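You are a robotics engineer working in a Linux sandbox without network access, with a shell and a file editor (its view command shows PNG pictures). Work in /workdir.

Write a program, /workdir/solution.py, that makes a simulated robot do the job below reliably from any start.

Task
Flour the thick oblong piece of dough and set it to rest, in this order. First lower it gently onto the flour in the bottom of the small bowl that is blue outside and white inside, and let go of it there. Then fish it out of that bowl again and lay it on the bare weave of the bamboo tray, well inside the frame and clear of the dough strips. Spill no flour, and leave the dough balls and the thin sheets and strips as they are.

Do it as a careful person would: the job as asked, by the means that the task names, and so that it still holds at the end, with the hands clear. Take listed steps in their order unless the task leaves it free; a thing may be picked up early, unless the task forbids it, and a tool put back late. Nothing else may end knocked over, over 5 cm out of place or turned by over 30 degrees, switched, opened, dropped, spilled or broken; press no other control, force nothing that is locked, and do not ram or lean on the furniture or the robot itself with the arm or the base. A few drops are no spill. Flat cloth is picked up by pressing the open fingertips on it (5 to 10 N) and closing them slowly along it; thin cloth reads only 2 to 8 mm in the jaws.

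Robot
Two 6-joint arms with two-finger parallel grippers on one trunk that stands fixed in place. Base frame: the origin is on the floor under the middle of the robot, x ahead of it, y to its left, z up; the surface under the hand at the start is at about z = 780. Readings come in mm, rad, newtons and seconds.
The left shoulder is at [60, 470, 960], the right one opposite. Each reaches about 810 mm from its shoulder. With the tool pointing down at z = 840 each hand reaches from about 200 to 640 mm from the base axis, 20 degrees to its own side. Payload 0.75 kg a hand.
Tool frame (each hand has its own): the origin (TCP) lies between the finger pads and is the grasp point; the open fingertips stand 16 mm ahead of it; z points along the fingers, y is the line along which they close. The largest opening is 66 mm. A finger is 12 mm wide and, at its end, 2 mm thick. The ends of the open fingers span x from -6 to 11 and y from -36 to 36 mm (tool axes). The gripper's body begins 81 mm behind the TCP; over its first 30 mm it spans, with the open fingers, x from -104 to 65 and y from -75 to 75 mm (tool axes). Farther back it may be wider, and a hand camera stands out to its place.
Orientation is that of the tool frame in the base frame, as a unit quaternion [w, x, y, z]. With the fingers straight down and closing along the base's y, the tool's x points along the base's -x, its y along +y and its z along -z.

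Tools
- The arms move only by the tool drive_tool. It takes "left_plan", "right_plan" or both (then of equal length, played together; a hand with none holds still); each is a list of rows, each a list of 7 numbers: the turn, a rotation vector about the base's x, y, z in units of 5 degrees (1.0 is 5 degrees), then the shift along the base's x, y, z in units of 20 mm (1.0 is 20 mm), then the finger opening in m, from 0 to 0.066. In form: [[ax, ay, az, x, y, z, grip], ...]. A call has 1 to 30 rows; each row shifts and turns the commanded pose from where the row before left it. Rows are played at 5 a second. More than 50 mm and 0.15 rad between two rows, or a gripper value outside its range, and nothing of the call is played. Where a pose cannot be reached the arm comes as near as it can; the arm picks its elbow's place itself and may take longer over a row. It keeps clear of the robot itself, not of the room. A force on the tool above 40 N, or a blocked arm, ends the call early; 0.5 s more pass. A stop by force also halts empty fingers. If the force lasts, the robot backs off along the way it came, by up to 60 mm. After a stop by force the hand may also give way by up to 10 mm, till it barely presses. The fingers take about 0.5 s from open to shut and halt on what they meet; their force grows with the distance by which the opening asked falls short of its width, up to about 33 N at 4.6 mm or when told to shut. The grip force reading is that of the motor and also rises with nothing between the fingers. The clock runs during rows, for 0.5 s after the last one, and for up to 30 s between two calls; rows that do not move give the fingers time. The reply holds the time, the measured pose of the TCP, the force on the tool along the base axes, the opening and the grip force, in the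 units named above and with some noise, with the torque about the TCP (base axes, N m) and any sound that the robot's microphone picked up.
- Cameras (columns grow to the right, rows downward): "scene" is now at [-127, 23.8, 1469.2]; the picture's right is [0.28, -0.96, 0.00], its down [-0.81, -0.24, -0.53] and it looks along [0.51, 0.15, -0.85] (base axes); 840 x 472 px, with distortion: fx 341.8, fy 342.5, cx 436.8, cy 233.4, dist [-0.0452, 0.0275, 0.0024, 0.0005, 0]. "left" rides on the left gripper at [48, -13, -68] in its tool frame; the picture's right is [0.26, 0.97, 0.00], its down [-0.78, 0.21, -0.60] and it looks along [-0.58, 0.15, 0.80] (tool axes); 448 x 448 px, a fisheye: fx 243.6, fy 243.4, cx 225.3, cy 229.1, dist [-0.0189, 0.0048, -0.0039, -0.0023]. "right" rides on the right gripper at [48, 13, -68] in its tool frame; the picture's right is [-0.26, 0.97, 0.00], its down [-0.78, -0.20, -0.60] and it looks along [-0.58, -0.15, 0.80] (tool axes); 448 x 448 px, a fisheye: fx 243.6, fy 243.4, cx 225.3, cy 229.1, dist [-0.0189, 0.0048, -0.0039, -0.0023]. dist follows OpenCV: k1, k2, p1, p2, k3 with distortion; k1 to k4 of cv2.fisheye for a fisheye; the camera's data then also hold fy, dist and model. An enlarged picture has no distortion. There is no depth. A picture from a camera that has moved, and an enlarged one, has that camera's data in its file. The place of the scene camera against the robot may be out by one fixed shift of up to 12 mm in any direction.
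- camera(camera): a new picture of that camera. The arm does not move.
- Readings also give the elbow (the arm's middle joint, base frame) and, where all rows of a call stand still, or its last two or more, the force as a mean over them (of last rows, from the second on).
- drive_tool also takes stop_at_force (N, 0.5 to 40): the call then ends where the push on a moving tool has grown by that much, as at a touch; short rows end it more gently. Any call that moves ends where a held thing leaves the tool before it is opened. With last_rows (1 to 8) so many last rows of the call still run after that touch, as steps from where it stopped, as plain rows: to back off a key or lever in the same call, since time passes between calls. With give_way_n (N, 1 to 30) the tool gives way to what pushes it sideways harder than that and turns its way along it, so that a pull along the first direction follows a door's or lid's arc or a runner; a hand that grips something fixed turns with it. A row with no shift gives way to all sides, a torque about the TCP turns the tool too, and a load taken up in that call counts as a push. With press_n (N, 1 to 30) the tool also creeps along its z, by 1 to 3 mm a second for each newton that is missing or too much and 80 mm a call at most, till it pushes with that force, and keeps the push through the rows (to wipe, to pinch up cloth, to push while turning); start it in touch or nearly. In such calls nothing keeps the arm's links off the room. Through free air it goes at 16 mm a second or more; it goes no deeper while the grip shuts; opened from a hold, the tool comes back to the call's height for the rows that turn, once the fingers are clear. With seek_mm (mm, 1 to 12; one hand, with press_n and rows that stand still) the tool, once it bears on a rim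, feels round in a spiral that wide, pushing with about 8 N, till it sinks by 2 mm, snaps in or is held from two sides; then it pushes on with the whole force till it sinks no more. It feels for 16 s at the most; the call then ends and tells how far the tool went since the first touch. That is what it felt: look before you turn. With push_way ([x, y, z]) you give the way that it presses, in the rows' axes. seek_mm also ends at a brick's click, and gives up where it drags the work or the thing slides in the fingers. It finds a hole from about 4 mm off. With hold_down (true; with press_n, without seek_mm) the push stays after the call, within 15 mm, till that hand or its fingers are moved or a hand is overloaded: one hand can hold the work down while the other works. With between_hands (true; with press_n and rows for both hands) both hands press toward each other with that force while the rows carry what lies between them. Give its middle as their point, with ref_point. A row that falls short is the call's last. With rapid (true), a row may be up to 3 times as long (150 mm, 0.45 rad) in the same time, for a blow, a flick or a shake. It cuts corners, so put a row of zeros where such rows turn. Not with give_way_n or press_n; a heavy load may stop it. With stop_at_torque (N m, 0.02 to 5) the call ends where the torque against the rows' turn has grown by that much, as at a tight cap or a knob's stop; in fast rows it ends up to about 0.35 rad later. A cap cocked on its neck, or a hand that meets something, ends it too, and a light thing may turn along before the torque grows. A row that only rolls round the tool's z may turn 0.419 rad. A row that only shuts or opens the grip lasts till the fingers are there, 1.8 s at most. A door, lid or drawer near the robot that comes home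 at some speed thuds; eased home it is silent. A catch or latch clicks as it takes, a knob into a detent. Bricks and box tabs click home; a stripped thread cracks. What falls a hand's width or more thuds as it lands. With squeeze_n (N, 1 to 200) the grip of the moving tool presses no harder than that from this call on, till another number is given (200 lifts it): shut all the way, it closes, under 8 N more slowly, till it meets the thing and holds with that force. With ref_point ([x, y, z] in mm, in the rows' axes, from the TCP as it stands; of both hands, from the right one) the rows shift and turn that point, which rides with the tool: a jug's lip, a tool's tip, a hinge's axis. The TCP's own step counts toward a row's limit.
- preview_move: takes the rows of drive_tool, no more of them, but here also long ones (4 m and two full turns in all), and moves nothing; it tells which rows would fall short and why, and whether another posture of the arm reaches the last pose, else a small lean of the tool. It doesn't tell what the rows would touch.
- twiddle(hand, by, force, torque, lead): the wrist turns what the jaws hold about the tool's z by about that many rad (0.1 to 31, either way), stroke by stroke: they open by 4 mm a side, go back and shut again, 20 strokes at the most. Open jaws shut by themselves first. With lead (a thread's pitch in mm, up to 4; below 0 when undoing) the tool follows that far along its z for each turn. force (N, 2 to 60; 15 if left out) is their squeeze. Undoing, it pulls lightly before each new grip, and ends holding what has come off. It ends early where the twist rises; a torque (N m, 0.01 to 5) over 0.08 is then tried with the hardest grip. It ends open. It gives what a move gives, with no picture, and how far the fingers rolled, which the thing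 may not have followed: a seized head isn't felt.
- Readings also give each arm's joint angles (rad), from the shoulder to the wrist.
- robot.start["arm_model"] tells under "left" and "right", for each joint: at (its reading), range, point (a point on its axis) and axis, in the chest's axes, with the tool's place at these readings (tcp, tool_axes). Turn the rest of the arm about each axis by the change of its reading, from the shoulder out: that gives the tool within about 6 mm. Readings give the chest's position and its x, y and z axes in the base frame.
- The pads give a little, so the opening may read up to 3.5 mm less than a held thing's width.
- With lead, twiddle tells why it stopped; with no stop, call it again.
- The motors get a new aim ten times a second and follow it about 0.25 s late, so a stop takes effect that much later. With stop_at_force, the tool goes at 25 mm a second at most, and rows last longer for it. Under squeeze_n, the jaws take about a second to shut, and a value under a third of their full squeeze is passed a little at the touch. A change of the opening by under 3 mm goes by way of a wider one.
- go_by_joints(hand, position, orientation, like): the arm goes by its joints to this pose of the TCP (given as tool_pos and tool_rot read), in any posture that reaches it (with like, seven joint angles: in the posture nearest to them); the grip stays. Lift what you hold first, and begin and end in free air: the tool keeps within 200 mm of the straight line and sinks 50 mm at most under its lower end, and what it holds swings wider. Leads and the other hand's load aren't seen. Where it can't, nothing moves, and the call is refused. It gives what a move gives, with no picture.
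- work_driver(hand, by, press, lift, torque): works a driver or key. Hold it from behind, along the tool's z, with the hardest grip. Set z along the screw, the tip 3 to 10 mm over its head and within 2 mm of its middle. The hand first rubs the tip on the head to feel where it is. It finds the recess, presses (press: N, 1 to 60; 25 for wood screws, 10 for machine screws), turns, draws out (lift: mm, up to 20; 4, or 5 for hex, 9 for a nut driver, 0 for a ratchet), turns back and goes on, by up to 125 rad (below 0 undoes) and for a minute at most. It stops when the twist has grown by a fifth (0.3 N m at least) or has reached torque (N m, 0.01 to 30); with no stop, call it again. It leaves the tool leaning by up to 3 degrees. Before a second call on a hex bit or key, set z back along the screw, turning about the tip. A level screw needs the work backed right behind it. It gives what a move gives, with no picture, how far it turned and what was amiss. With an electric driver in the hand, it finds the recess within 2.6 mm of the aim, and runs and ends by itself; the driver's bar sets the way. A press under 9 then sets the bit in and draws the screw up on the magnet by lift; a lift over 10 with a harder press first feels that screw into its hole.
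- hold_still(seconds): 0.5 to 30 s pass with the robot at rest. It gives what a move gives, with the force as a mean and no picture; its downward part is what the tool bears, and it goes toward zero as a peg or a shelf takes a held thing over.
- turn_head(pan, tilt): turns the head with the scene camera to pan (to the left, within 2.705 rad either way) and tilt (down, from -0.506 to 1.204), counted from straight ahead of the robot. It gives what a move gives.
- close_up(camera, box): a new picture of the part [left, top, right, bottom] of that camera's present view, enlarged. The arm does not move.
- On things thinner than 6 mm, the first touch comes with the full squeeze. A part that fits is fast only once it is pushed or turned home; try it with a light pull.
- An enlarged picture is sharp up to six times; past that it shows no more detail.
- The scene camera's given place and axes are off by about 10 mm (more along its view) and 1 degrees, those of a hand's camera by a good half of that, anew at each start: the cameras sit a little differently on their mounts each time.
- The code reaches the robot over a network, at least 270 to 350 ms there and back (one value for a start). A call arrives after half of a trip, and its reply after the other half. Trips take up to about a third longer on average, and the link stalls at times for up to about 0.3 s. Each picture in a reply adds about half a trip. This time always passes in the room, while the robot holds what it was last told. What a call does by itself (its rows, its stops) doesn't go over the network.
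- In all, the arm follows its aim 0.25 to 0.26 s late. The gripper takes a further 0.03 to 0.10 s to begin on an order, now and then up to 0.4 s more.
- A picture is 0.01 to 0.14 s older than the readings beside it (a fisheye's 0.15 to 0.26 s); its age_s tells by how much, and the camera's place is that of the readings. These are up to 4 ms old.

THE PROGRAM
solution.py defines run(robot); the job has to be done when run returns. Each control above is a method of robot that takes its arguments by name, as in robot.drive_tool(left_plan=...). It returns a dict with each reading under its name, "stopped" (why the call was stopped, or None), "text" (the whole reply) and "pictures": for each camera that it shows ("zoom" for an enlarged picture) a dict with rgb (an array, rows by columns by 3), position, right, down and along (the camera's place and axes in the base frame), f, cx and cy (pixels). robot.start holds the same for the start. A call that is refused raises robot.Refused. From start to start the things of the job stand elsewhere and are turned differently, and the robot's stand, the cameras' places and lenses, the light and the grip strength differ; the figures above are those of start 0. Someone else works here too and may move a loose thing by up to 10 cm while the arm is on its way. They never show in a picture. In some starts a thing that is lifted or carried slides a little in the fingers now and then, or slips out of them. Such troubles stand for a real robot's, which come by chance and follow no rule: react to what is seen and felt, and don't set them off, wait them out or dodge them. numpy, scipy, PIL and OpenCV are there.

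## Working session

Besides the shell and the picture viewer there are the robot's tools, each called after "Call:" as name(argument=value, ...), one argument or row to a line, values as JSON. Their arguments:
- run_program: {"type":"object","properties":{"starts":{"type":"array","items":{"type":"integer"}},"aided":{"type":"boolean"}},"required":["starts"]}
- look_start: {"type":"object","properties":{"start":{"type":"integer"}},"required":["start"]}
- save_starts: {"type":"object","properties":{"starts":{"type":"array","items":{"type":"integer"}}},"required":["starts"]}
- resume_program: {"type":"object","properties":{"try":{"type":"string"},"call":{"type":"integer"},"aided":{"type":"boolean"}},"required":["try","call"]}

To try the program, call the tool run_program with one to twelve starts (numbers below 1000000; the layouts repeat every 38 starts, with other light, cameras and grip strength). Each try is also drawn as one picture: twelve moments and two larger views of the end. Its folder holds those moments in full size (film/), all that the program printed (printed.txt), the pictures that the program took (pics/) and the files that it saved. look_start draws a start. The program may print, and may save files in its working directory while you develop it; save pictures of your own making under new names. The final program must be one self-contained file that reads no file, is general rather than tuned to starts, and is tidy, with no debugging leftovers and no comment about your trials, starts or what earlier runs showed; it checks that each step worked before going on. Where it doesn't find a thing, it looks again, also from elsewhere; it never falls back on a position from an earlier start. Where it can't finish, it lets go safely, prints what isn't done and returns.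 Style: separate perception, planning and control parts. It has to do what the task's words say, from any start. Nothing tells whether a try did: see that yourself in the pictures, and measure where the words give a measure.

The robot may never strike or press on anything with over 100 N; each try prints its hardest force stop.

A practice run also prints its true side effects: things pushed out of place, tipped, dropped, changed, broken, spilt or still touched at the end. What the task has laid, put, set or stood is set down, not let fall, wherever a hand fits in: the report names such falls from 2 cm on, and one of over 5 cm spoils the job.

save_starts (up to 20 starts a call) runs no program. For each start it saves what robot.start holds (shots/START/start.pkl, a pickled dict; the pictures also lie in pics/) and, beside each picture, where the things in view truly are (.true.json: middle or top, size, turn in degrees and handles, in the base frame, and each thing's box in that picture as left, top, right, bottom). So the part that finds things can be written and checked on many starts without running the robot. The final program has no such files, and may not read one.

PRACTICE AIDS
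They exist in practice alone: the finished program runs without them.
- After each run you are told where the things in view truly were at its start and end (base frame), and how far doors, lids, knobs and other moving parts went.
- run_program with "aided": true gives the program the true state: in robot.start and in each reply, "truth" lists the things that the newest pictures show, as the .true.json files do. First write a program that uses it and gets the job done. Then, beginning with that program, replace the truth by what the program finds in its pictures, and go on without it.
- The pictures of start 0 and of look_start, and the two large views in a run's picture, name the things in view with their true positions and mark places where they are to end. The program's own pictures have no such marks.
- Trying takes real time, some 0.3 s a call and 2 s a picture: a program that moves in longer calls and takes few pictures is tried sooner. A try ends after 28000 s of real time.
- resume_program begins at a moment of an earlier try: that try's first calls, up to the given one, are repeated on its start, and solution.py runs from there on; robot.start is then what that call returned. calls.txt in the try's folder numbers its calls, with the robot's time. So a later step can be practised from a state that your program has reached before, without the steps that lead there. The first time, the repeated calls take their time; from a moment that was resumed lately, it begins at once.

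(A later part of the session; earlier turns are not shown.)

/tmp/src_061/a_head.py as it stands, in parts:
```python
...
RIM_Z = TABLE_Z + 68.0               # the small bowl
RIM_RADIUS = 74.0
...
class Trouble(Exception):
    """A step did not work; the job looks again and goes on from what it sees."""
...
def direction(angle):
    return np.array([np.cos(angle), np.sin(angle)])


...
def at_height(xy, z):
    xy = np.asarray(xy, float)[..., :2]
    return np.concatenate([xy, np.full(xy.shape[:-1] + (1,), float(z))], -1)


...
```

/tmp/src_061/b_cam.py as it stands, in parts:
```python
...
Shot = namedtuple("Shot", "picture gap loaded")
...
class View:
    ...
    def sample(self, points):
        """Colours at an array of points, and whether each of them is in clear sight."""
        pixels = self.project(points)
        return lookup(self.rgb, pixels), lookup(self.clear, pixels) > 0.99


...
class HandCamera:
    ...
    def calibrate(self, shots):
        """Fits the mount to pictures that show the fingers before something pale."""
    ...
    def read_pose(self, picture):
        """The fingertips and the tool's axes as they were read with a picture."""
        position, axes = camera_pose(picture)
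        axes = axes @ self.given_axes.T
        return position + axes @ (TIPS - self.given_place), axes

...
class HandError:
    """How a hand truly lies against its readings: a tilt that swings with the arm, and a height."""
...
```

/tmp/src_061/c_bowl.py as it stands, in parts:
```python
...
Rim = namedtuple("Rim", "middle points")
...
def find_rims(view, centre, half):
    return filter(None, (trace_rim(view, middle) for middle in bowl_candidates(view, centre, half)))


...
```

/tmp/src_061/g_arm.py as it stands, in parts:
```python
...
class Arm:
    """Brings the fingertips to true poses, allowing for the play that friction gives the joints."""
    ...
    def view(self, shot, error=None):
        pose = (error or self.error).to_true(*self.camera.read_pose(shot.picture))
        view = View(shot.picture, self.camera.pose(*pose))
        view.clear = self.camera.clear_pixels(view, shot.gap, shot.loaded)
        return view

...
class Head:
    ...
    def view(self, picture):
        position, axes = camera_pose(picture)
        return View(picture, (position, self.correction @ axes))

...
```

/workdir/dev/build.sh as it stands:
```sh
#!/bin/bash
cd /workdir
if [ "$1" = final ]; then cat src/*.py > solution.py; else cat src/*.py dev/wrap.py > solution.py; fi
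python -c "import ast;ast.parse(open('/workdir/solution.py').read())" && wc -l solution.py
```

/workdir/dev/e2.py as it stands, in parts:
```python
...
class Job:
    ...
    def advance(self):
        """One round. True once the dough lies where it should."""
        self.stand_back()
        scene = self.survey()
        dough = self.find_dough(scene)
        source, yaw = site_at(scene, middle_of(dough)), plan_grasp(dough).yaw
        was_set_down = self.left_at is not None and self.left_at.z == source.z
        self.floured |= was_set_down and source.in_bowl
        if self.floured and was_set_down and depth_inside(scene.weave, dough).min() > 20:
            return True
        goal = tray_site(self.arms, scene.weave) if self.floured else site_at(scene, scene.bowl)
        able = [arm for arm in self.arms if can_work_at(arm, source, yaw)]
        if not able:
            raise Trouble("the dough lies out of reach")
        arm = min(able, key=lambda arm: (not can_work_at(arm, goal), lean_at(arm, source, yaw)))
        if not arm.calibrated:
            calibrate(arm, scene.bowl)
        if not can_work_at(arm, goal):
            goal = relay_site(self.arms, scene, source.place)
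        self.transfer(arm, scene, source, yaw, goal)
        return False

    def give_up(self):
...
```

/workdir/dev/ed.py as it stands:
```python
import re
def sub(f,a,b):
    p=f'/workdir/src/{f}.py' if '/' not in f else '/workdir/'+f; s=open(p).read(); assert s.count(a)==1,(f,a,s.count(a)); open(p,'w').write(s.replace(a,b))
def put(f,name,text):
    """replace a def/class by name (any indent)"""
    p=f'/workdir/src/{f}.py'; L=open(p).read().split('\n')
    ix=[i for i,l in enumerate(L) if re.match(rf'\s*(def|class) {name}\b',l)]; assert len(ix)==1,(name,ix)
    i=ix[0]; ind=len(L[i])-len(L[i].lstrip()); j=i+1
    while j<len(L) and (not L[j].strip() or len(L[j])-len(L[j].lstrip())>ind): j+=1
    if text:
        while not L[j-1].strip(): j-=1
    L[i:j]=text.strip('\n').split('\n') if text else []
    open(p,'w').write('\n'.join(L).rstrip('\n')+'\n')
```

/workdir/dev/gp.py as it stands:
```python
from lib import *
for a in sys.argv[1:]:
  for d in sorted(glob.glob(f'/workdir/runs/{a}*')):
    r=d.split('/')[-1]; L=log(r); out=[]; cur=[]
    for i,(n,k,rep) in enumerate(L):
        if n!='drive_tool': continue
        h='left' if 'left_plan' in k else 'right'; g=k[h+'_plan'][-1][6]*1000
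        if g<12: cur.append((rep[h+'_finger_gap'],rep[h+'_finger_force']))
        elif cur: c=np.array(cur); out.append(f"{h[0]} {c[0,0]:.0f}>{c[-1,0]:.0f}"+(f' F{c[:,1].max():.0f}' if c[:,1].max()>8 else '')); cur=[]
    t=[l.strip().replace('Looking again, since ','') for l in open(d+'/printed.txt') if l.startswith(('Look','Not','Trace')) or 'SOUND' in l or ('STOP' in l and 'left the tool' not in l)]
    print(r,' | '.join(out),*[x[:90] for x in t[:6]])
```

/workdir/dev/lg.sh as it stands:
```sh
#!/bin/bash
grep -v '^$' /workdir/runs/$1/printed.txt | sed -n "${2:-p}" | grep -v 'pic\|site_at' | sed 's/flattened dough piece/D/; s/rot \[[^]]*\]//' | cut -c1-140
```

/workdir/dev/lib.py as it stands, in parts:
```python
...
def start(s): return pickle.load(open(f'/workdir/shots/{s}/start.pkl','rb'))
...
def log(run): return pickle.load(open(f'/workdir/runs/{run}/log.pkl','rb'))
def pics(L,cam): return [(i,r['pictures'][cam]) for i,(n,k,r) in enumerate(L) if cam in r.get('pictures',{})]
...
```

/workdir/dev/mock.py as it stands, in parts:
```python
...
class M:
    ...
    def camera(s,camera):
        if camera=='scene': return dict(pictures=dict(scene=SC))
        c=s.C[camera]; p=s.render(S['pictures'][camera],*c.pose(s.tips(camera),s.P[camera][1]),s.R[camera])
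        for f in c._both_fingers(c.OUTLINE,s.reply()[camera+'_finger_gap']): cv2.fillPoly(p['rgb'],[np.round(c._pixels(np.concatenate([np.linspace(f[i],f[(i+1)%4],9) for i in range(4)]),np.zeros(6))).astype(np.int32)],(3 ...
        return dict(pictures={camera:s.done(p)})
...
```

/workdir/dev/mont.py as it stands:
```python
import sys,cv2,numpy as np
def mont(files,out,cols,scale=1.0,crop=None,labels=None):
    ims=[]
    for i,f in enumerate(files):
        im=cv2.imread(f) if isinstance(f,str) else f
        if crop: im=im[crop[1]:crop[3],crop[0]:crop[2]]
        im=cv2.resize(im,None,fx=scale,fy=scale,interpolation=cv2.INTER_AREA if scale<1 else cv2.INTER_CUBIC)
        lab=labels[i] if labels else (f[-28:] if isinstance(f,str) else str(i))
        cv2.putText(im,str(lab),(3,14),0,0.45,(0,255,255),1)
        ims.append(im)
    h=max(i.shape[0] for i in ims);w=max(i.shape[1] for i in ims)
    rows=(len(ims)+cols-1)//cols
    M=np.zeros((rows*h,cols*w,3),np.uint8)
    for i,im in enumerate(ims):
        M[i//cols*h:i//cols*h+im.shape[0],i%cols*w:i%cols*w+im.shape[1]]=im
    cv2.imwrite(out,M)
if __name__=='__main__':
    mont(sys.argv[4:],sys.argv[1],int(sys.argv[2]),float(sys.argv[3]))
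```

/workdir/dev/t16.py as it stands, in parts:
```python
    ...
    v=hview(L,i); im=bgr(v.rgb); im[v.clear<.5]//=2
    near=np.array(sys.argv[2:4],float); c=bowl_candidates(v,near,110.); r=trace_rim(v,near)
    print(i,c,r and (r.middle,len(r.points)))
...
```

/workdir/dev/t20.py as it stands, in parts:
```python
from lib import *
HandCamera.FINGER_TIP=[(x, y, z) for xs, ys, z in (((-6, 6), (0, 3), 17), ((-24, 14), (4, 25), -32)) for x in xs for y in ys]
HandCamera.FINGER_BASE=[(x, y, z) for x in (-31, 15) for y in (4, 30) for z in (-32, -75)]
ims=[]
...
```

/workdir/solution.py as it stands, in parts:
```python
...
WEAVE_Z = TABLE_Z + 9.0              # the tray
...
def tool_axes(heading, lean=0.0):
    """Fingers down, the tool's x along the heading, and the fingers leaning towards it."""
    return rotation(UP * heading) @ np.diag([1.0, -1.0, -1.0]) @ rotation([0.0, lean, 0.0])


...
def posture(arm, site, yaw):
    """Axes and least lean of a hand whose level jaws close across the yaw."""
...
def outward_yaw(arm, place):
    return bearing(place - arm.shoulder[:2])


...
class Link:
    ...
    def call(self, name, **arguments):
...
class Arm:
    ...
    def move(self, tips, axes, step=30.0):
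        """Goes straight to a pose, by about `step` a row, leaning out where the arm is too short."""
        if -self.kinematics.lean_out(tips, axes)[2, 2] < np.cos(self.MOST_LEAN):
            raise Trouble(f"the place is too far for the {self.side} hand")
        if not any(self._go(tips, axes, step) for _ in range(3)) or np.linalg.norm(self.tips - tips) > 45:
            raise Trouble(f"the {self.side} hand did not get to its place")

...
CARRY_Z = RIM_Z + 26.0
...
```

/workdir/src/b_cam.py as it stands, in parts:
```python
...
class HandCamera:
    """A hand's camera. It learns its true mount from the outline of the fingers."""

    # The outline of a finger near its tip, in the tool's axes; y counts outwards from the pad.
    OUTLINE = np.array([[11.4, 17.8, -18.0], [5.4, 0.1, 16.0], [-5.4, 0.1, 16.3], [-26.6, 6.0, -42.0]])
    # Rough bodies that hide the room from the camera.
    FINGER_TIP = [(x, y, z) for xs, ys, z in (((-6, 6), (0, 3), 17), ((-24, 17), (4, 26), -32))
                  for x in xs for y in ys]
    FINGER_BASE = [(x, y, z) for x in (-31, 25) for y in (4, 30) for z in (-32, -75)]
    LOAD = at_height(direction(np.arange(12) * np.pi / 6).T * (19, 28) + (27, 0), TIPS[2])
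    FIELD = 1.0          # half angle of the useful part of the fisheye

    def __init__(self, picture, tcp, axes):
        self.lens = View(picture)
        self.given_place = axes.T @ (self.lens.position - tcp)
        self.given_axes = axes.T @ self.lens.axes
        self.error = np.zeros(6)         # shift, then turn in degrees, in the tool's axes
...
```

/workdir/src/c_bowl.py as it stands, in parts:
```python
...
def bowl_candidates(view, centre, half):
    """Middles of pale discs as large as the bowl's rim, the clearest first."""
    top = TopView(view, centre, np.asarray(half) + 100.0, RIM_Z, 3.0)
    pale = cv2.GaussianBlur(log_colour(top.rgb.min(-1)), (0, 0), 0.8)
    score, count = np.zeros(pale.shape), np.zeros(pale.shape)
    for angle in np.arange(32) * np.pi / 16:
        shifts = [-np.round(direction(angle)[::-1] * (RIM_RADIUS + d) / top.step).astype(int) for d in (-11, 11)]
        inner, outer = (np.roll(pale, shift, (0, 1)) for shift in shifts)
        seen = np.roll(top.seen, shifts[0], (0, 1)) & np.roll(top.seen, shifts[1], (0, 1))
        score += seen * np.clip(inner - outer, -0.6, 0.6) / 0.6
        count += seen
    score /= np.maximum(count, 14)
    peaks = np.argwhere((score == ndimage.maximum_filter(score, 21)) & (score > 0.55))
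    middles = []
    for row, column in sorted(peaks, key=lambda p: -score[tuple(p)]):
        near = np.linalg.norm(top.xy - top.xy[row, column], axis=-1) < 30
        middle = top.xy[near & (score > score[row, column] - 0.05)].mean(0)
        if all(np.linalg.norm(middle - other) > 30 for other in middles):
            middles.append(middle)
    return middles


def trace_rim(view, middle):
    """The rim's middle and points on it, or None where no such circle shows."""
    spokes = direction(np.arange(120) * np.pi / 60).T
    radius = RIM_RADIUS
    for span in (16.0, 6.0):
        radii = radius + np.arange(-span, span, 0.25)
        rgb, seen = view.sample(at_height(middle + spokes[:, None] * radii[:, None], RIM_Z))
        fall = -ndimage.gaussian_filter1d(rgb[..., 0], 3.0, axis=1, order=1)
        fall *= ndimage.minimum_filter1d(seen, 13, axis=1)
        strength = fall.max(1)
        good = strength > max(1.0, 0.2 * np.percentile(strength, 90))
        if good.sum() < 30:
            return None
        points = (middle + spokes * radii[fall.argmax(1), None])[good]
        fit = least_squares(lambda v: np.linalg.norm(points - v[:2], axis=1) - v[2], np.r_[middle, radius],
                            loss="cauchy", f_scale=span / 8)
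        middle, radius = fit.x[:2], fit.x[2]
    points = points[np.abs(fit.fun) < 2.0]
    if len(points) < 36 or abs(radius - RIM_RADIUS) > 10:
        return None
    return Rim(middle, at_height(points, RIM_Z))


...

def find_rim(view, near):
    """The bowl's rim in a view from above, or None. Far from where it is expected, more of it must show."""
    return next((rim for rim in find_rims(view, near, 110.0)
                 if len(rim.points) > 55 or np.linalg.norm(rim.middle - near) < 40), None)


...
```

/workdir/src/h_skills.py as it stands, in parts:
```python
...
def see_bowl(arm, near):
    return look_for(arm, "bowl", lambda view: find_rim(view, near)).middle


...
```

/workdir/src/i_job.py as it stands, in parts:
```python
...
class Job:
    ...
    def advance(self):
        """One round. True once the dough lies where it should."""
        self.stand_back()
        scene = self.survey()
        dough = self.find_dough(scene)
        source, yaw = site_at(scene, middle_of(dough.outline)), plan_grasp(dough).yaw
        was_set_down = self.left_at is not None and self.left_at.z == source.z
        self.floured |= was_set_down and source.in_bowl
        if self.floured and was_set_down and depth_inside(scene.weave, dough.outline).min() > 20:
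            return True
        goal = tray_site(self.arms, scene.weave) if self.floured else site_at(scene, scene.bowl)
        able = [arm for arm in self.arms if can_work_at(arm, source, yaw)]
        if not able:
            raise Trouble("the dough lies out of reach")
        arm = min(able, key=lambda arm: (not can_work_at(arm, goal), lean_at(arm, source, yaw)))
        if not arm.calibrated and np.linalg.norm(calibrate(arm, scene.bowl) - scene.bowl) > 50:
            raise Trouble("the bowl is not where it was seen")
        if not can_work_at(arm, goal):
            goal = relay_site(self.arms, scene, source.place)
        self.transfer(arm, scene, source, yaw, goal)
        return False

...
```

View /tmp/m.png

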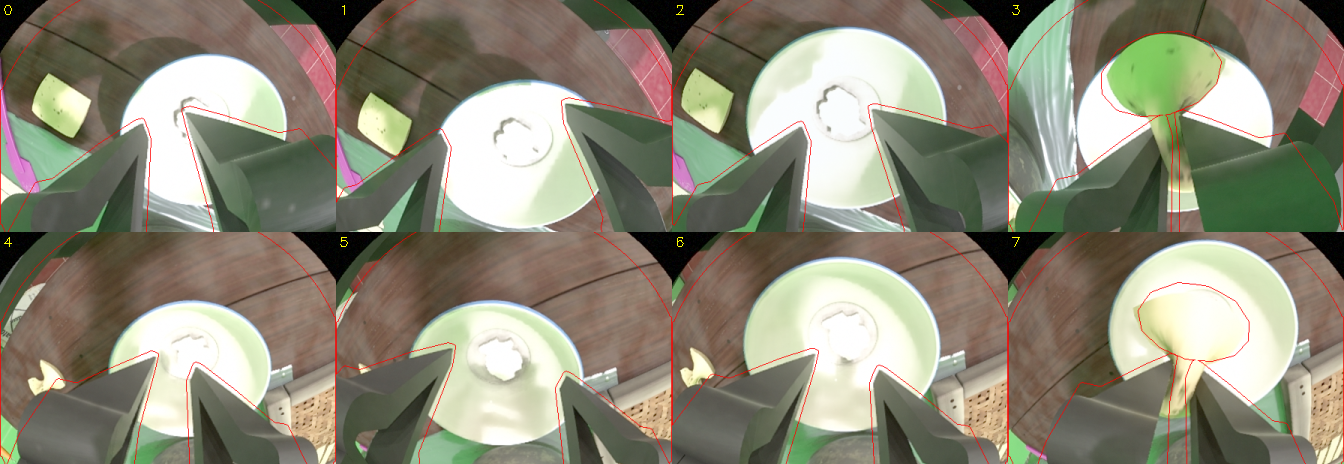

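```bash
cd /workdir/dev && python - <<'E'
from ed import *
sub('b_cam','((-24, 17), (4, 26), -32)','((-24, 14), (4, 25), -32)')
sub('b_cam','for x in (-31, 25)','for x in (-31, 15)')
put('c_bowl','trace_rim','''
def trace_rim(view, middle):
    """The rim's middle and points on it, or None unless such a circle shows wherever the view is clear."""
    spokes = direction(np.arange(120) * np.pi / 60).T
    radius = RIM_RADIUS
    for span in (16.0, 6.0):
        radii = radius + np.arange(-span, span, 0.25)
        rgb, seen = view.sample(at_height(middle + spokes[:, None] * radii[:, None], RIM_Z))
        seen = ndimage.minimum_filter1d(seen, 13, axis=1)
        fall = -ndimage.gaussian_filter1d(rgb[..., 0], 3.0, axis=1, order=1) * seen
        strength = fall.max(1)
        good = strength > max(1.0, 0.2 * np.percentile(strength, 90))
        if good.sum() < 15:
            return None
        points = (middle + spokes * radii[fall.argmax(1), None])[good]
        middle, radius, misses = fit_circle(points, middle, radius, span / 8)
    points = points[np.abs(misses) < 2.0]
    if len(points) < max(22, 0.7 * seen[:, len(radii) // 2].sum()) or abs(radius - RIM_RADIUS) > 10:
        return None
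    return Rim(middle, at_height(points, RIM_Z))
''')
sub('c_bowl','def trace_rim','''def fit_circle(points, middle, radius, scatter):
    def misses(circle):
        return np.linalg.norm(points - circle[:2], axis=1) - circle[2]

    fit = least_squares(misses, np.r_[middle, radius], loss="cauchy", f_scale=scatter)
    return fit.x[:2], fit.x[2], fit.fun


def trace_rim''')
put('c_bowl','find_rim','''
def find_rim(view, near):
    """The bowl's rim in a view from above, or None."""
    return max(find_rims(view, near, 110.0), key=lambda rim: len(rim.points), default=None)
''')
sub('c_bowl','np.maximum(count, 14)','np.maximum(count, 8)')
E
cat > t21.py <<'E'
from lib import *
import os,re
from multiprocessing import Pool
def job(d):
    r=d.split('/')[-1]; L=log(r); out=[]
    B=re.findall(r'\[(\d+)\] pic \[.(left|right).\]\n(?:.*TRUE.*\n)*(?:    fit_hand_error .* bowl \[([^]]*)\].*\n){3}',open(d+'/printed.txt').read())
    for i0,side,b in B:
        b=np.array(b.split(),float)
        for i,p in pics(L,side):
            if 'dbg' not in p or i<=int(i0): continue
            lk=type('K',(),{})(); lk.readings=L[0][2]; a=Arm(lk,side); D=p['dbg']; a.camera.error=D['mount']; a.error=HandError(a.shoulder,D['err'])
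            tips=a.camera.read_pose(p)[0]
            for fake in ((0,) if D['loaded'] else (0,1)):
                v=a.view(Shot(p,D['gap'],D['loaded']))
                if fake: v.clear=v.clear&a.view(Shot(p,10,True)).clear
                f=find_rim(v,tips[:2]); out.append((r,i,fake,D['loaded'],np.linalg.norm(tips[:2]-b),np.linalg.norm(f.middle-b) if f else -1,len(f.points) if f else 0,tips[2]))
    return out
R=sum(Pool(6).map(job,[d for a in('054','055','061') for d in glob.glob(f'/workdir/runs/{a}*')]),[])
near=[x for x in R if x[4]<100]; print(len(R),len(near),'missed',[x for x in near if x[5]<0],'min pts',sorted(x[6] for x in near)[:8],'err',np.percentile([x[5] for x in near],[50,95,100]))
far=[x for x in R if x[4]>=100]; print('far found right',sum(0<=x[5]<15 for x in far),'false',[(x[0],x[1],x[2],round(x[4]),round(x[5]),x[6],round(x[7])) for x in far if x[5]>=15])
E
nproc; time python t21.py
```

```text
2
636 226 missed [] min pts [37, 37, 38, 38, 39, 39, 40, 40] err [1.6  4.75 9.21]
far found right 48 false [('061_start89', 20, 0, 223, 18, 63, 827)]
real	0m13.795s
user	0m25.291s
sys	0m0.423s
```

```bash
cd /workdir/dev && python - <<'E'
from ed import *
sub('i_job','''        if not arm.calibrated and np.linalg.norm(calibrate(arm, scene.bowl) - scene.bowl) > 50:
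            raise Trouble("the bowl is not where it was seen")
''','''        if not arm.calibrated:
            bowl = calibrate(arm, scene.bowl)
            if np.linalg.norm(bowl - scene.bowl) > 60:
                raise Trouble("the bowl is not where it was seen")
            if goal.in_bowl:
                goal = goal._replace(place=bowl)
''')
E
bash lg.sh 061_start90 | sed -n '/fit_hand/,$p' | grep -v 'see_bowl\|fit_hand' | sed -n '44,100p' | sed 's/  */ /g' | cut -c1-120
```

```text
[63] t102 l [316.9 -77.5 892.9] err [-0.1 -2.4 -0.1] hd 118 lean 11 F [-4. 9. 1.] gap 22.4 0.0
[65] t106 l [335. -48.2 875.2] err [ 1. 0.8 -0.8] hd 118 lean 4 F [ 2. -4. 4.] gap 66.0 0.0
[67] t109 l [352.2 -73.4 866.1] err [-0.8 2.7 -5.9] hd 118 lean 12 F [-0. -0. 3.] gap 35.6 0.0
[69] t114 l [352.1 -73. 891.1] err [-0. 0.4 -2.9] hd 118 lean 15 F [ 4. -8. -6.] gap 35.6 0.0
[70] t115 l [ 362.3 -110.7 911.7] err [ 2. -2.2 7.7] hd 105 lean 27 F [-14. 21. -1.] gap 37.8 0.1
 plan_grasp [ 367.7 -104.3] yaw -69 w 23.2 mid [ 366.7 -105.9] area 3499
[73] t118 l [ 369. -107.3 882.1] err [ 1.3 -3. 8.1] hd 110 lean 25 F [-4. 9. 3.] gap 37.8 0.1
 plan_grasp [ 367. -103.2] yaw -68 w 24.3 mid [ 366.3 -104.2] area 3459
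[76] t120 l [ 366.2 -104.4 839.6] err [-0.7 -1.2 -0.4] hd 112 lean 22 F [-14. 26. 0.] gap 37.8 0.1
[77] t122 l [ 365. -102.9 812.8] err [-1.9 0.3 -5.2] hd 112 lean 21 F [-12. 20. 2.] gap 37.8 0.1
[78] t124 sink [4.] [ 364.9 -101.8 809.2] F [-7. 11. 4.] gap 37.8 0.1
[79] t125 sink [4.] [ 365.6 -102.4 805.4] F [ 3. -6. 5.] gap 37.8 0.1
[80] t126 sink [2.4] [ 365.7 -102.3 804.1] F [-3. 5. 4.] gap 37.8 0.1
[81] t127 sink [1.1] [ 365.7 -102.3 803.2] F [-2. 4. 5.] gap 37.8 0.1
[83] t130 l [ 367.2 -103.9 811.2] err [ 1.2 -2. 4.2] hd 112 lean 21 F [-2. 2. -6.] gap 3.3 18.7
[83] t130 grip [ 17. 807.] [ 367.2 -103.9 811.2] F [-2. 2. -6.] gap 3.3 18.7
 STOP stopped in row 5 (left hand): the held thing left the tool; the commanded pose is now the 
[85] t134 l [ 369.1 -105.6 837.5] err [ 1.9 -1.7 -7.5] hd 112 lean 22 F [-12. 21. -0.] gap 2.4 0.0
Looking again, since the left hand has lost the dough.
[86] t137 let_go [38.] [ 369.8 -105.8 837.5] F [-1. 2. 0.] gap 37.3 0.1
[87] t139 l [ 367.8 -103.6 888.8] err [ -2. 2.2 -19.2] hd 112 lean 24 F [ 10. -17. -5.] gap 37.3 0.1
[88] t143 l [ 302.1 555.9 1062.4] err [ 2.1 -4.1 22.3] hd 180 lean 2 F [-7. -3. -7.] gap 37.3 0.1
 plan_grasp [ 357.9 -110.9] yaw -72 w 40.3 mid [ 359.8 -113.9] area 3934
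 tray_site Site(place=array([654.3, 402.5]), z=789.0, in_bowl=False)
 relay_site Site(place=array([310., 80.]), z=780.0, in_bowl=False)
[90] t148 r [ 354.9 -110.6 896.8] err [-5.4 -2. -7.2] hd -72 lean 0 F [-11. -13. -3.] gap 37.6 0.0
 plan_grasp [ 355.6 -112. ] yaw -69 w 32.9 mid [ 359.4 -114.6] area 3645
[93] t151 r [ 355.8 -113.6 873.1] err [ 0.2 -1.6 -0.9] hd -69 lean 0 F [2. 4. 7.] gap 37.6 0.0
 plan_grasp [ 355. -113.3] yaw -70 w 33.8 mid [ 359.4 -115.7] area 3576
[96] t153 r [ 355.9 -114.9 839.5] err [ 0.9 -1.6 -0.5] hd -70 lean 0 F [2. 1. 6.] gap 47.5 0.1
[97] t155 r [ 354.4 -113.6 818.7] err [-0.6 -0.3 0.7] hd -70 lean 0 F [3. 2. 6.] gap 47.5 0.0
[98] t156 sink [4.] [ 354.4 -113.5 813.8] F [1. 2. 5.] gap 47.5 0.1
[99] t158 sink [4.] [ 354.8 -113. 809.8] F [2. 2. 5.] gap 47.5 0.0
[100] t159 sink [4.] [ 355. -112.9 806.1] F [2. 3. 6.] gap 47.5 0.1
[101] t160 sink [4.] [ 354.3 -113.7 802.7] F [3. 2. 5.] gap 47.5 0.1
[102] t161 sink [4.] [ 354.4 -113.5 797.6] F [2. 3. 5.] gap 47.5 0.0
[104] t165 r [ 355.3 -110.4 806.3] err [2.3 3.1 3.8] hd -70 lean 0 F [ -1. -0. -10.] gap 5.7 2.7
[104] t165 grip [ 17. 802.5] [ 355.3 -110.4 806.3] F [ -1. -0. -10.] gap 5.7 2.7
[105] t167 r [ 359.1 -106.4 849.2] err [3.8 3.9 4.2] hd -70 lean 1 F [ 0. -1. -10.] gap 5.2 2.2
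[106] t168 r [ 359.4 -106.1 874.3] err [0.3 0.3 0.3] hd -70 lean 1 F [ 0. -1. -8.] gap 5.2 2.1
 yaw_for 70
 detour [340. -33.5]
[107] t171 r [340.1 -35.5 870.9] err [ 0.1 -2. -3.1] hd -123 lean 1 F [-11. -18. -1.] gap 5.2 2.6
[108] t173 r [310.5 80.2 870.2] err [ 0.5 0.2 -3.8] hd -110 lean 10 F [-12. -24. -1.] gap 5.2 2.2
[109] t175 r [308. 78.4 802.3] err [-2. -1.6 -1.7] hd -110 lean 7 F [3. 5. 5.] gap 5.2 2.3
[110] t177 sink [4.] [307.3 76.9 796.9] F [-1. -0. 5.] gap 5.2 1.9
[111] t178 sink [4.] [307.8 78. 794.5] F [2. 4. 4.] gap 5.2 2.1
[112] t179 sink [4.] [307.8 77.9 790.6] F [2. 5. 5.] gap 5.2 1.8
[113] t180 sink [4.] [307.4 77.3 786.6] F [2. 4. 5.] gap 5.2 2.4
[114] t181 sink [2.6] [307.3 76.9 784.2] F [2. 6. 5.] gap 5.1 2.0
[115] t186 let_go [66.] [307.2 76.8 783.8] F [3. 5. 0.] gap 66.1 0.1
[116] t189 r [308.4 77.1 868.9] err [ 1.2 0.3 -5.1] hd -110 lean 7 F [ 1. 2. -7.] gap 66.1 0.0
[117] t190 r [306.1 75.5 904. ] err [-2.3 -1.6 -4. ] hd -109 lean 11 F [ 9. 20. -0.] gap 66.1 0.1
[118] t194 r [ 303.5 -557.4 1057.3] err [ 3.5 2.6 17.2] hd -180 lean 2 F [-9. 3. -8.] gap 66.1 0.0
 plan_grasp [304.4 72.5] yaw 68 w 27.9 mid [300.9 73.9] area 4012
 tray_site Site(place=array([654.3, 402.6]), z=789.0, in_bowl=False)
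[120] t200 l [298.3 74.8 897.8] err [-2.6 0.9 -6.2] hd 68 lean 1 F [-9. 14. -2.] gap 65.5 0.1
```

```bash
cd /workdir/dev && cat > mkf.py <<'E'
# mkf.py start:fault ...   faults: A first via, B over bowl, C via after the bowl, D over tray, E on the frame
from lib import *
import os
F={tuple(start(int(a.split(':')[0]))['left_tool_pos']):a.split(':')[1] for a in sys.argv[1:]}; assert len(F)==len(sys.argv)-1
os.system('bash /workdir/dev/build.sh')
open('/workdir/solution.py','a').write(f'''
_F={F!r}; _f=[None]
def _drop(arm,key):
    if _f[0]!=key: return
    _f[0]=None; print('FAULT',key,arm.tips)
    arm.link.call('drive_tool',**{{arm.side+'_plan':[[0]*6+[.03]]*2+[[0]*6+[.0025]]*6}})
def carry(arm, via, site, yaw):
    tray=site.z==WEAVE_Z; a=arm.tips[:2]
    if _f[0]=='A' and not tray: via=a+.35*(site.place-a)
    if _f[0]=='C' and tray: via=np.array([380.,300.])
    arm.move(at_height(via, CARRY_Z), tool_axes(outward_yaw(arm, via) + np.pi), 25.0)
    _drop(arm,'C' if tray else 'A')
    arm.move(at_height(site.place, CARRY_Z), posture(arm, site, yaw)[0], 25.0)
    _drop(arm,'D' if tray else 'B' if site.in_bowl else '')
_run2=run
def run(robot):
    _f[0]=_F[min(_F,key=lambda k:np.linalg.norm(np.array(k)-robot.start['left_tool_pos']))]; _run2(robot)
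''')
E
python mkf.py 18:A 20:B 21:C 22:D 23:A 27:C; timeout 550 python mock.py "bowl2 bowlfar" 2>&1 | tail -22
```

```text
1355 solution.py
## bowl2
  picked right [-0.   0.5  2.9]
  EVENT bowl2
  released at [290. -10. 801.] fall 13 bowl off 1
  picked left [ 0.1  1.4 20.5]
  released at [380. 299. 854.] fall 74 bowl off 321
  picked left [ 0.4 -0.   5.3]
  released at [632. 379. 793.] fall 4 bowl off 517
Looking again, since the left hand has lost the dough. | Done: the floured dough rests on the tray's bare weave. | 107 | calls
## bowlfar
  picked right [0.1 0.9 2. ]
  EVENT bowlfar
  released at [ 425. -216.  782.] fall 2 bowl off 409
  picked right [0.1 0.8 4. ]
  released at [310. -41. 780.] fall 0 bowl off 226
  picked left [ 0.2 -0.8  4.3]
  released at [335. 184. 799.] fall 10 bowl off 1
  picked left [-0.4 -1.5 18.9]
  released at [380. 302. 855.] fall 75 bowl off 127
  picked left [ 1.  -0.2  4.3]
  released at [624. 380. 793.] fall 4 bowl off 350
Looking again, since the bowl is too far for the right hand. | Looking again, since the left hand has lost the dough. | Done: the floured dough rests on the tray's bare weave. | 164 | calls
```

Call:
run_program(
  starts=[18,20,21,22,23,27],
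  aided=true,
)

```text
start 18: the program ran to its end; ended at 211 s after 115 calls; force stops 0; side effects: none; picture: runs/062_start18/film.png
truly, at the start (base frame, mm): flattened dough piece middle [427.0, -215.0, 784.0]; cereal bowl middle [284.0, 14.0, 814.0], turned -42.0 degrees; bamboo tray middle [730.0, 422.0, 796.0], turned -90.0 degrees; purple spatula middle [522.0, -296.0, 784.0], turned -151.0 degrees; floury dough bowl middle [608.0, 58.0, 827.0], turned -90.0 degrees; dough lump middle [616.0, 74.0, 827.0]; pasta machine crank middle [503.0, -495.0, 871.0], turned to -0.0 degrees (shut 0.0, open 360.0)
truly, at the end (base frame, mm): flattened dough piece middle [655.0, 475.0, 797.0]; cereal bowl middle [284.0, 14.0, 814.0], turned -42.0 degrees; bamboo tray middle [730.0, 422.0, 796.0], turned -90.0 degrees; pasta machine crank middle [503.0, -495.0, 871.0], turned to -0.0 degrees (shut 0.0, open 360.0); left wide noodle roller middle [563.0, -600.0, 887.0], turned to 0.0 degrees (shut 0.0, open 360.0); right wide noodle roller middle [562.0, -617.0, 887.0], turned to 0.0 degrees (shut 0.0, open 360.0); plain roller middle [566.0, -548.0, 880.0], turned to -0.0 degrees (shut 0.0, open 360.0); left fine noodle roller middle [561.0, -635.0, 887.0], turned to 0.0 degrees (shut 0.0, open 360.0); right fine noodle roller middle [560.0, -652.0, 887.0], turned to 0.0 degrees (shut 0.0, open 360.0); thickness dial middle [668.0, -536.0, 880.0], turned to 45.0 degrees (shut 0.0, open 270.0)
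truly, parts that move: pasta machine crank turns from 0 (shut) to 360 (open) degrees: -0 at the start, -0 to -0 on the way, -0 at the end; left wide noodle roller turns from 0 (shut) to 360 (open) degrees: 0 at the start, 0 to 0 on the way, 0 at the end; right wide noodle roller turns from 0 (shut) to 360 (open) degrees: 0 at the start, 0 to 0 on the way, 0 at the end; plain roller turns from 0 (shut) to 360 (open) degrees: -0 at the start, -0 to -0 on the way, -0 at the end; left fine noodle roller turns from 0 (shut) to 360 (open) degrees: 0 at the start, 0 to 0 on the way, 0 at the end; right fine noodle roller turns from 0 (shut) to 360 (open) degrees: 0 at the start, 0 to 0 on the way, 0 at the end; thickness dial turns from 0 (shut) to 270 (open) degrees: 45 at the start, 45 to 45 on the way, 45 at the end

start 20: the program ran to its end; ended at 203 s after 113 calls; force stops 0; side effects: none; picture: runs/062_start20/film.png
truly, at the start (base frame, mm): flattened dough piece middle [427.0, -215.0, 784.0]; cereal bowl middle [301.0, 7.0, 814.0], turned -88.0 degrees; bamboo tray middle [745.0, 433.0, 796.0], turned 95.0 degrees; floury dough bowl middle [608.0, 58.0, 827.0], turned -90.0 degrees; purple spatula middle [522.0, -296.0, 784.0], turned -151.0 degrees; dough lump middle [616.0, 74.0, 827.0]
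truly, at the end (base frame, mm): flattened dough piece middle [656.0, 342.0, 798.0]; cereal bowl middle [301.0, 7.0, 814.0], turned -88.0 degrees; bamboo tray middle [745.0, 433.0, 796.0], turned 95.0 degrees; pasta machine crank middle [503.0, -495.0, 871.0], turned to -0.0 degrees (shut 0.0, open 360.0); left wide noodle roller middle [563.0, -599.0, 887.0], turned to 0.0 degrees (shut 0.0, open 360.0); right wide noodle roller middle [562.0, -616.0, 887.0], turned to 0.0 degrees (shut 0.0, open 360.0); plain roller middle [566.0, -548.0, 880.0], turned to -0.0 degrees (shut 0.0, open 360.0); left fine noodle roller middle [561.0, -635.0, 887.0], turned to 0.0 degrees (shut 0.0, open 360.0); right fine noodle roller middle [560.0, -652.0, 887.0], turned to 0.0 degrees (shut 0.0, open 360.0); thickness dial middle [668.0, -536.0, 880.0], turned to 45.0 degrees (shut 0.0, open 270.0); rested dough strip middle [599.0, 524.0, 791.0], its own corners [[675.0, 516.0, 790.0], [672.0, 542.0, 790.0], [524.0, 530.0, 790.0], [527.0, 505.0, 790.0]], 100% lying open; rested dough strip middle [607.0, 562.0, 791.0], its own corners [[691.0, 551.0, 791.0], [689.0, 580.0, 791.0], [523.0, 573.0, 790.0], [525.0, 544.0, 791.0]], 100% lying open; rested dough strip middle [618.0, 487.0, 791.0], its own corners [[707.0, 480.0, 790.0], [704.0, 511.0, 791.0], [528.0, 493.0, 791.0], [531.0, 462.0, 791.0]], 100% lying open; rested dough strip middle [610.0, 448.0, 791.0], its own corners [[690.0, 439.0, 790.0], [688.0, 466.0, 791.0], [530.0, 456.0, 791.0], [532.0, 430.0, 791.0]], 100% lying open
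truly, parts that move: pasta machine crank turns from 0 (shut) to 360 (open) degrees: -0 at the start, -0 to -0 on the way, -0 at the end; right wide noodle roller turns from 0 (shut) to 360 (open) degrees: 0 at the start, 0 to 0 on the way, 0 at the end; plain roller turns from 0 (shut) to 360 (open) degrees: -0 at the start, -0 to -0 on the way, -0 at the end; left wide noodle roller turns from 0 (shut) to 360 (open) degrees: 0 at the start, 0 to 0 on the way, 0 at the end; right fine noodle roller turns from 0 (shut) to 360 (open) degrees: 0 at the start, 0 to 0 on the way, 0 at the end; thickness dial turns from 0 (shut) to 270 (open) degrees: 45 at the start, 45 to 45 on the way, 45 at the end; left fine noodle roller turns from 0 (shut) to 360 (open) degrees: 0 at the start, 0 to 0 on the way, 0 at the end

start 21: the program ran to its end; ended at 226 s after 130 calls; force stops 0; side effects: none; picture: runs/062_start21/film.png
truly, at the start (base frame, mm): flattened dough piece middle [427.0, -215.0, 784.0]; cereal bowl middle [285.0, -27.0, 814.0], turned -70.0 degrees; bamboo tray middle [700.0, 452.0, 796.0], turned 92.0 degrees; purple spatula middle [522.0, -296.0, 784.0], turned -151.0 degrees; floury dough bowl middle [608.0, 58.0, 827.0], turned -90.0 degrees; dough lump middle [616.0, 74.0, 827.0]
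truly, at the end (base frame, mm): flattened dough piece middle [588.0, 354.0, 805.0]; cereal bowl middle [285.0, -27.0, 814.0], turned -70.0 degrees; bamboo tray middle [700.0, 452.0, 796.0], turned 92.0 degrees; pasta machine crank middle [503.0, -495.0, 871.0], turned to -0.0 degrees (shut 0.0, open 360.0); left wide noodle roller middle [563.0, -600.0, 887.0], turned to 0.0 degrees (shut 0.0, open 360.0); right wide noodle roller middle [562.0, -617.0, 887.0], turned to 0.0 degrees (shut 0.0, open 360.0); plain roller middle [566.0, -548.0, 880.0], turned to -0.0 degrees (shut 0.0, open 360.0); left fine noodle roller middle [561.0, -635.0, 887.0], turned to 0.0 degrees (shut 0.0, open 360.0); right fine noodle roller middle [560.0, -652.0, 887.0], turned to 0.0 degrees (shut 0.0, open 360.0); rested dough strip middle [559.0, 550.0, 791.0], its own corners [[634.0, 538.0, 790.0], [633.0, 564.0, 790.0], [484.0, 560.0, 790.0], [485.0, 534.0, 790.0]], 100% lying open; rested dough strip middle [569.0, 588.0, 791.0], its own corners [[652.0, 573.0, 791.0], [651.0, 602.0, 791.0], [486.0, 602.0, 790.0], [486.0, 573.0, 791.0]], 100% lying open; rested dough strip middle [566.0, 474.0, 791.0], its own corners [[645.0, 461.0, 790.0], [644.0, 488.0, 791.0], [487.0, 486.0, 791.0], [487.0, 459.0, 791.0]], 100% lying open; rested dough strip middle [575.0, 512.0, 791.0], its own corners [[665.0, 501.0, 790.0], [663.0, 531.0, 791.0], [486.0, 522.0, 791.0], [488.0, 492.0, 791.0]], 100% lying open; thickness dial middle [668.0, -536.0, 880.0], turned to 45.0 degrees (shut 0.0, open 270.0)
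truly, parts that move: pasta machine crank turns from 0 (shut) to 360 (open) degrees: -0 at the start, -0 to -0 on the way, -0 at the end; right wide noodle roller turns from 0 (shut) to 360 (open) degrees: 0 at the start, 0 to 0 on the way, 0 at the end; plain roller turns from 0 (shut) to 360 (open) degrees: -0 at the start, -0 to -0 on the way, -0 at the end; left fine noodle roller turns from 0 (shut) to 360 (open) degrees: 0 at the start, 0 to 0 on the way, 0 at the end; left wide noodle roller turns from 0 (shut) to 360 (open) degrees: 0 at the start, 0 to 0 on the way, 0 at the end; right fine noodle roller turns from 0 (shut) to 360 (open) degrees: 0 at the start, 0 to 0 on the way, 0 at the end; thickness dial turns from 0 (shut) to 270 (open) degrees: 45 at the start, 45 to 45 on the way, 45 at the end

start 22: the program ran to its end; ended at 220 s after 117 calls; force stops 0; side effects: none; picture: runs/062_start22/film.png
truly, at the start (base frame, mm): flattened dough piece middle [427.0, -215.0, 784.0]; cereal bowl middle [277.0, 59.0, 814.0], turned 2.0 degrees; bamboo tray middle [731.0, 456.0, 796.0], turned 86.0 degrees; floury dough bowl middle [608.0, 58.0, 827.0], turned -90.0 degrees; dough lump middle [616.0, 74.0, 827.0]
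truly, at the end (base frame, mm): flattened dough piece middle [634.0, 398.0, 799.0]; cereal bowl middle [277.0, 59.0, 814.0], turned 2.0 degrees; bamboo tray middle [731.0, 456.0, 796.0], turned 86.0 degrees; pasta machine crank middle [503.0, -495.0, 871.0], turned to -0.0 degrees (shut 0.0, open 360.0); left wide noodle roller middle [563.0, -600.0, 887.0], turned to 0.0 degrees (shut 0.0, open 360.0); right wide noodle roller middle [562.0, -617.0, 887.0], turned to 0.0 degrees (shut 0.0, open 360.0); plain roller middle [566.0, -548.0, 880.0], turned to -0.0 degrees (shut 0.0, open 360.0); left fine noodle roller middle [561.0, -635.0, 887.0], turned to 0.0 degrees (shut 0.0, open 360.0); right fine noodle roller middle [560.0, -652.0, 887.0], turned to 0.0 degrees (shut 0.0, open 360.0); rested dough strip middle [601.0, 567.0, 791.0], its own corners [[674.0, 549.0, 790.0], [676.0, 574.0, 790.0], [527.0, 585.0, 790.0], [526.0, 559.0, 790.0]], 100% lying open; thickness dial middle [668.0, -536.0, 880.0], turned to 45.0 degrees (shut 0.0, open 270.0); rested dough strip middle [600.0, 491.0, 791.0], its own corners [[677.0, 470.0, 790.0], [679.0, 497.0, 791.0], [522.0, 511.0, 791.0], [520.0, 484.0, 791.0]], 100% lying open; rested dough strip middle [613.0, 528.0, 791.0], its own corners [[701.0, 508.0, 790.0], [702.0, 539.0, 790.0], [525.0, 548.0, 791.0], [524.0, 517.0, 791.0]], 100% lying open; rested dough strip middle [614.0, 604.0, 791.0], its own corners [[695.0, 581.0, 791.0], [698.0, 610.0, 791.0], [533.0, 627.0, 790.0], [530.0, 598.0, 791.0]], 100% lying open
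truly, parts that move: pasta machine crank turns from 0 (shut) to 360 (open) degrees: -0 at the start, -0 to -0 on the way, -0 at the end; right wide noodle roller turns from 0 (shut) to 360 (open) degrees: 0 at the start, 0 to 0 on the way, 0 at the end; plain roller turns from 0 (shut) to 360 (open) degrees: -0 at the start, -0 to -0 on the way, -0 at the end; left fine noodle roller turns from 0 (shut) to 360 (open) degrees: 0 at the start, 0 to 0 on the way, 0 at the end; right fine noodle roller turns from 0 (shut) to 360 (open) degrees: 0 at the start, 0 to 0 on the way, 0 at the end; thickness dial turns from 0 (shut) to 270 (open) degrees: 45 at the start, 45 to 45 on the way, 45 at the end; left wide noodle roller turns from 0 (shut) to 360 (open) degrees: 0 at the start, 0 to 0 on the way, 0 at the end

start 23: the program ran to its end; ended at 208 s after 118 calls; force stops 0; side effects: something was spilt; picture: runs/062_start23/film.png
truly, at the start (base frame, mm): flattened dough piece middle [427.0, -215.0, 784.0]; cereal bowl middle [310.0, -8.0, 814.0], turned -112.0 degrees; bamboo tray middle [719.0, 419.0, 796.0], turned -87.0 degrees; purple spatula middle [522.0, -296.0, 784.0], turned -151.0 degrees; floury dough bowl middle [608.0, 58.0, 827.0], turned -90.0 degrees; dough lump middle [616.0, 74.0, 827.0]
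truly, at the end (base frame, mm): flattened dough piece middle [629.0, 459.0, 798.0]; cereal bowl middle [310.0, -8.0, 814.0], turned -112.0 degrees; bamboo tray middle [719.0, 419.0, 796.0], turned -87.0 degrees; pasta machine crank middle [503.0, -495.0, 871.0], turned to -0.0 degrees (shut 0.0, open 360.0); left wide noodle roller middle [563.0, -599.0, 887.0], turned to 0.0 degrees (shut 0.0, open 360.0); right wide noodle roller middle [562.0, -616.0, 887.0], turned to 0.0 degrees (shut 0.0, open 360.0); plain roller middle [566.0, -548.0, 880.0], turned to -0.0 degrees (shut 0.0, open 360.0); left fine noodle roller middle [561.0, -635.0, 887.0], turned to 0.0 degrees (shut 0.0, open 360.0); right fine noodle roller middle [560.0, -652.0, 887.0], turned to 0.0 degrees (shut 0.0, open 360.0); thickness dial middle [668.0, -536.0, 880.0], turned to 45.0 degrees (shut 0.0, open 270.0)
truly, parts that move: pasta machine crank turns from 0 (shut) to 360 (open) degrees: -0 at the start, -0 to -0 on the way, -0 at the end; right wide noodle roller turns from 0 (shut) to 360 (open) degrees: 0 at the start, 0 to 0 on the way, 0 at the end; plain roller turns from 0 (shut) to 360 (open) degrees: -0 at the start, -0 to -0 on the way, -0 at the end; left fine noodle roller turns from 0 (shut) to 360 (open) degrees: 0 at the start, 0 to 0 on the way, 0 at the end; left wide noodle roller turns from 0 (shut) to 360 (open) degrees: 0 at the start, 0 to 0 on the way, 0 at the end; right fine noodle roller turns from 0 (shut) to 360 (open) degrees: 0 at the start, 0 to 0 on the way, 0 at the end; thickness dial turns from 0 (shut) to 270 (open) degrees: 45 at the start, 45 to 45 on the way, 45 at the end

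start 27: the program ran to its end; ended at 273 s after 147 calls; force stops 0; side effects: none; picture: runs/062_start27/film.png
truly, at the start (base frame, mm): flattened dough piece middle [427.0, -215.0, 784.0]; cereal bowl middle [285.0, 135.0, 814.0], turned -121.0 degrees; bamboo tray middle [653.0, 408.0, 796.0], turned -90.0 degrees; floury dough bowl middle [608.0, 58.0, 827.0], turned -90.0 degrees; dough lump middle [616.0, 74.0, 827.0]; purple spatula middle [522.0, -296.0, 784.0], turned -151.0 degrees
truly, at the end (base frame, mm): flattened dough piece middle [578.0, 475.0, 799.0]; cereal bowl middle [285.0, 135.0, 814.0], turned -121.0 degrees; bamboo tray middle [653.0, 408.0, 796.0], turned -90.0 degrees; pasta machine crank middle [503.0, -495.0, 871.0], turned to -0.0 degrees (shut 0.0, open 360.0); left wide noodle roller middle [563.0, -600.0, 887.0], turned to 0.0 degrees (shut 0.0, open 360.0); right wide noodle roller middle [562.0, -617.0, 887.0], turned to 0.0 degrees (shut 0.0, open 360.0); plain roller middle [566.0, -548.0, 880.0], turned to -0.0 degrees (shut 0.0, open 360.0); left fine noodle roller middle [561.0, -635.0, 887.0], turned to 0.0 degrees (shut 0.0, open 360.0); right fine noodle roller middle [560.0, -652.0, 887.0], turned to 0.0 degrees (shut 0.0, open 360.0); thickness dial middle [668.0, -536.0, 880.0], turned to 45.0 degrees (shut 0.0, open 270.0)
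truly, parts that move: pasta machine crank turns from 0 (shut) to 360 (open) degrees: -0 at the start, -0 to -0 on the way, -0 at the end; left wide noodle roller turns from 0 (shut) to 360 (open) degrees: 0 at the start, 0 to 0 on the way, 0 at the end; right wide noodle roller turns from 0 (shut) to 360 (open) degrees: 0 at the start, 0 to 0 on the way, 0 at the end; plain roller turns from 0 (shut) to 360 (open) degrees: -0 at the start, -0 to -0 on the way, -0 at the end; left fine noodle roller turns from 0 (shut) to 360 (open) degrees: 0 at the start, 0 to 0 on the way, 0 at the end; thickness dial turns from 0 (shut) to 270 (open) degrees: 45 at the start, 45 to 45 on the way, 45 at the end; right fine noodle roller turns from 0 (shut) to 360 (open) degrees: 0 at the start, 0 to 0 on the way, 0 at the end
```

```bash
cd /workdir/dev && python gp.py 062; grep -h FAULT ../runs/062*/printed.txt
```

```text
062_start18 r 12>2 | r 12>9 | l 7>6 the right hand has lost the dough.
062_start20 r 14>2 | l 6>6 | l 6>6 the right hand has lost the dough.
062_start21 r 10>10 | l 10>2 | l 15>4 F31 the left hand has lost the dough.
062_start22 r 14>10 | l 8>2 | l 4>4 the left hand has lost the dough.
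062_start23 r 5>2 | r 4>3 | l 5>5 the right hand has lost the dough.
062_start27 r 8>8 | r 9>8 | l 6>2 | l 4>4 the left hand has lost the dough.
FAULT A [ 368.8 -132.2  870.8]
FAULT B [306.   -0.3 869. ]
FAULT C [378.9 297.7 887.6]
FAULT D [630.6 399.7 861.7]
FAULT A [ 378.7 -135.2  872.9]
FAULT C [378.5 299.  881.5]
```

```bash
cd /workdir/dev && cat > gq.py <<'E'
from lib import *
for a in sys.argv[1:]:
  for d in sorted(glob.glob(f'/workdir/runs/{a}*')):
    r=d.split('/')[-1]; L=log(r); cur=[]
    for i,(n,k,rep) in enumerate(L):
        if n!='drive_tool': continue
        h='left' if 'left_plan' in k else 'right'; g=k[h+'_plan'][-1][6]*1000
        if g<21: cur.append(f"{i}{'*' if rep['stopped'] else ''}:{rep[h+'_finger_gap']:.1f}/{rep[h+'_finger_force']:.1f}"+(f" z{rep[h+'_tool_pos'][2]-16:.0f} Fz{rep[h+'_force'][2]:.0f}" if len(cur)<2 else ''))
        elif cur: print(r[9:],*cur[:4],'..',cur[-1]); break
E
python gq.py 061 062
```

```text
77 30:14.6/1.9 z780 Fz11 31*:11.0/0.4 z780 Fz-0 33:6.8/3.3 34:6.7/3.3 .. 59:6.5/2.5
78 29*:41.8/3.6 z781 Fz-3 31:13.2/2.0 z781 Fz-1 32:10.8/2.4 33:10.8/2.1 .. 49:10.7/1.7
80 30:14.9/3.5 z782 Fz6 31:14.3/3.3 z782 Fz5 32:13.8/0.9 33:13.8/1.5 .. 49:13.7/1.7
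81 33*:13.8/0.7 z779 Fz-1 35:10.7/1.8 z780 Fz-0 36:10.6/1.7 37:10.4/1.7 .. 51:10.4/1.9
84 30*:13.8/0.2 z781 Fz-1 32:10.2/1.8 z781 Fz-0 33:10.1/1.1 34:10.1/1.5 .. 42:10.1/1.9
85 30:13.1/4.7 z780 Fz10 31:5.2/6.0 z780 Fz10 32:5.3/3.4 33:5.3/3.4 .. 51:5.2/3.4
88 31*:17.0/0.7 z781 Fz1 33:14.0/1.7 z781 Fz2 34:10.8/2.3 35:10.7/1.9 .. 51:10.6/2.0
89 29:14.1/4.6 z779 Fz12 30:10.5/2.7 z780 Fz9 31:10.4/1.5 32:10.4/2.7 .. 45:10.3/2.2
90 36*:13.5/0.0 z781 Fz1 38:10.0/1.7 z781 Fz-0 39:9.6/1.6 40:9.6/1.4 .. 55:9.6/1.5
91 30:13.1/5.9 z780 Fz6 31:7.3/4.1 z780 Fz10 32:7.0/3.4 33:6.9/2.9 .. 47:6.6/2.3
92 32:15.3/4.5 z780 Fz16 33:15.3/1.8 z780 Fz14 34:14.5/0.8 35:14.4/0.8 .. 51:14.4/0.8
93 32*:13.7/0.5 z781 Fz-0 34:9.8/2.0 z781 Fz2 35:9.7/1.2 36:9.7/1.1 .. 50:9.7/1.9
18 29*:16.7/0.0 z780 Fz0 31:11.6/0.9 z781 Fz0 32:11.5/0.8 33:11.5/1.8 .. 36:1.7/0.1
20 29:13.0/2.3 z780 Fz6 30:14.1/1.5 z780 Fz7 31:5.7/4.5 32:5.0/4.2 .. 37:2.2/0.0
21 36*:13.2/0.0 z780 Fz2 38:10.0/1.8 z780 Fz-0 39:10.0/1.5 40:9.9/1.5 .. 56:9.9/1.7
22 31:14.5/4.2 z780 Fz10 32:14.4/3.8 z780 Fz8 33:9.9/2.0 34:9.8/1.7 .. 47:9.7/1.7
23 30*:17.0/0.3 z780 Fz-1 32:4.6/5.8 z780 Fz0 33:5.2/4.3 34:5.1/4.0 .. 37:2.1/0.1
27 30*:17.1/0.0 z779 Fz-0 32:14.2/0.0 z779 Fz0 33:8.2/2.5 34:8.1/1.9 .. 43:8.1/1.9
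```

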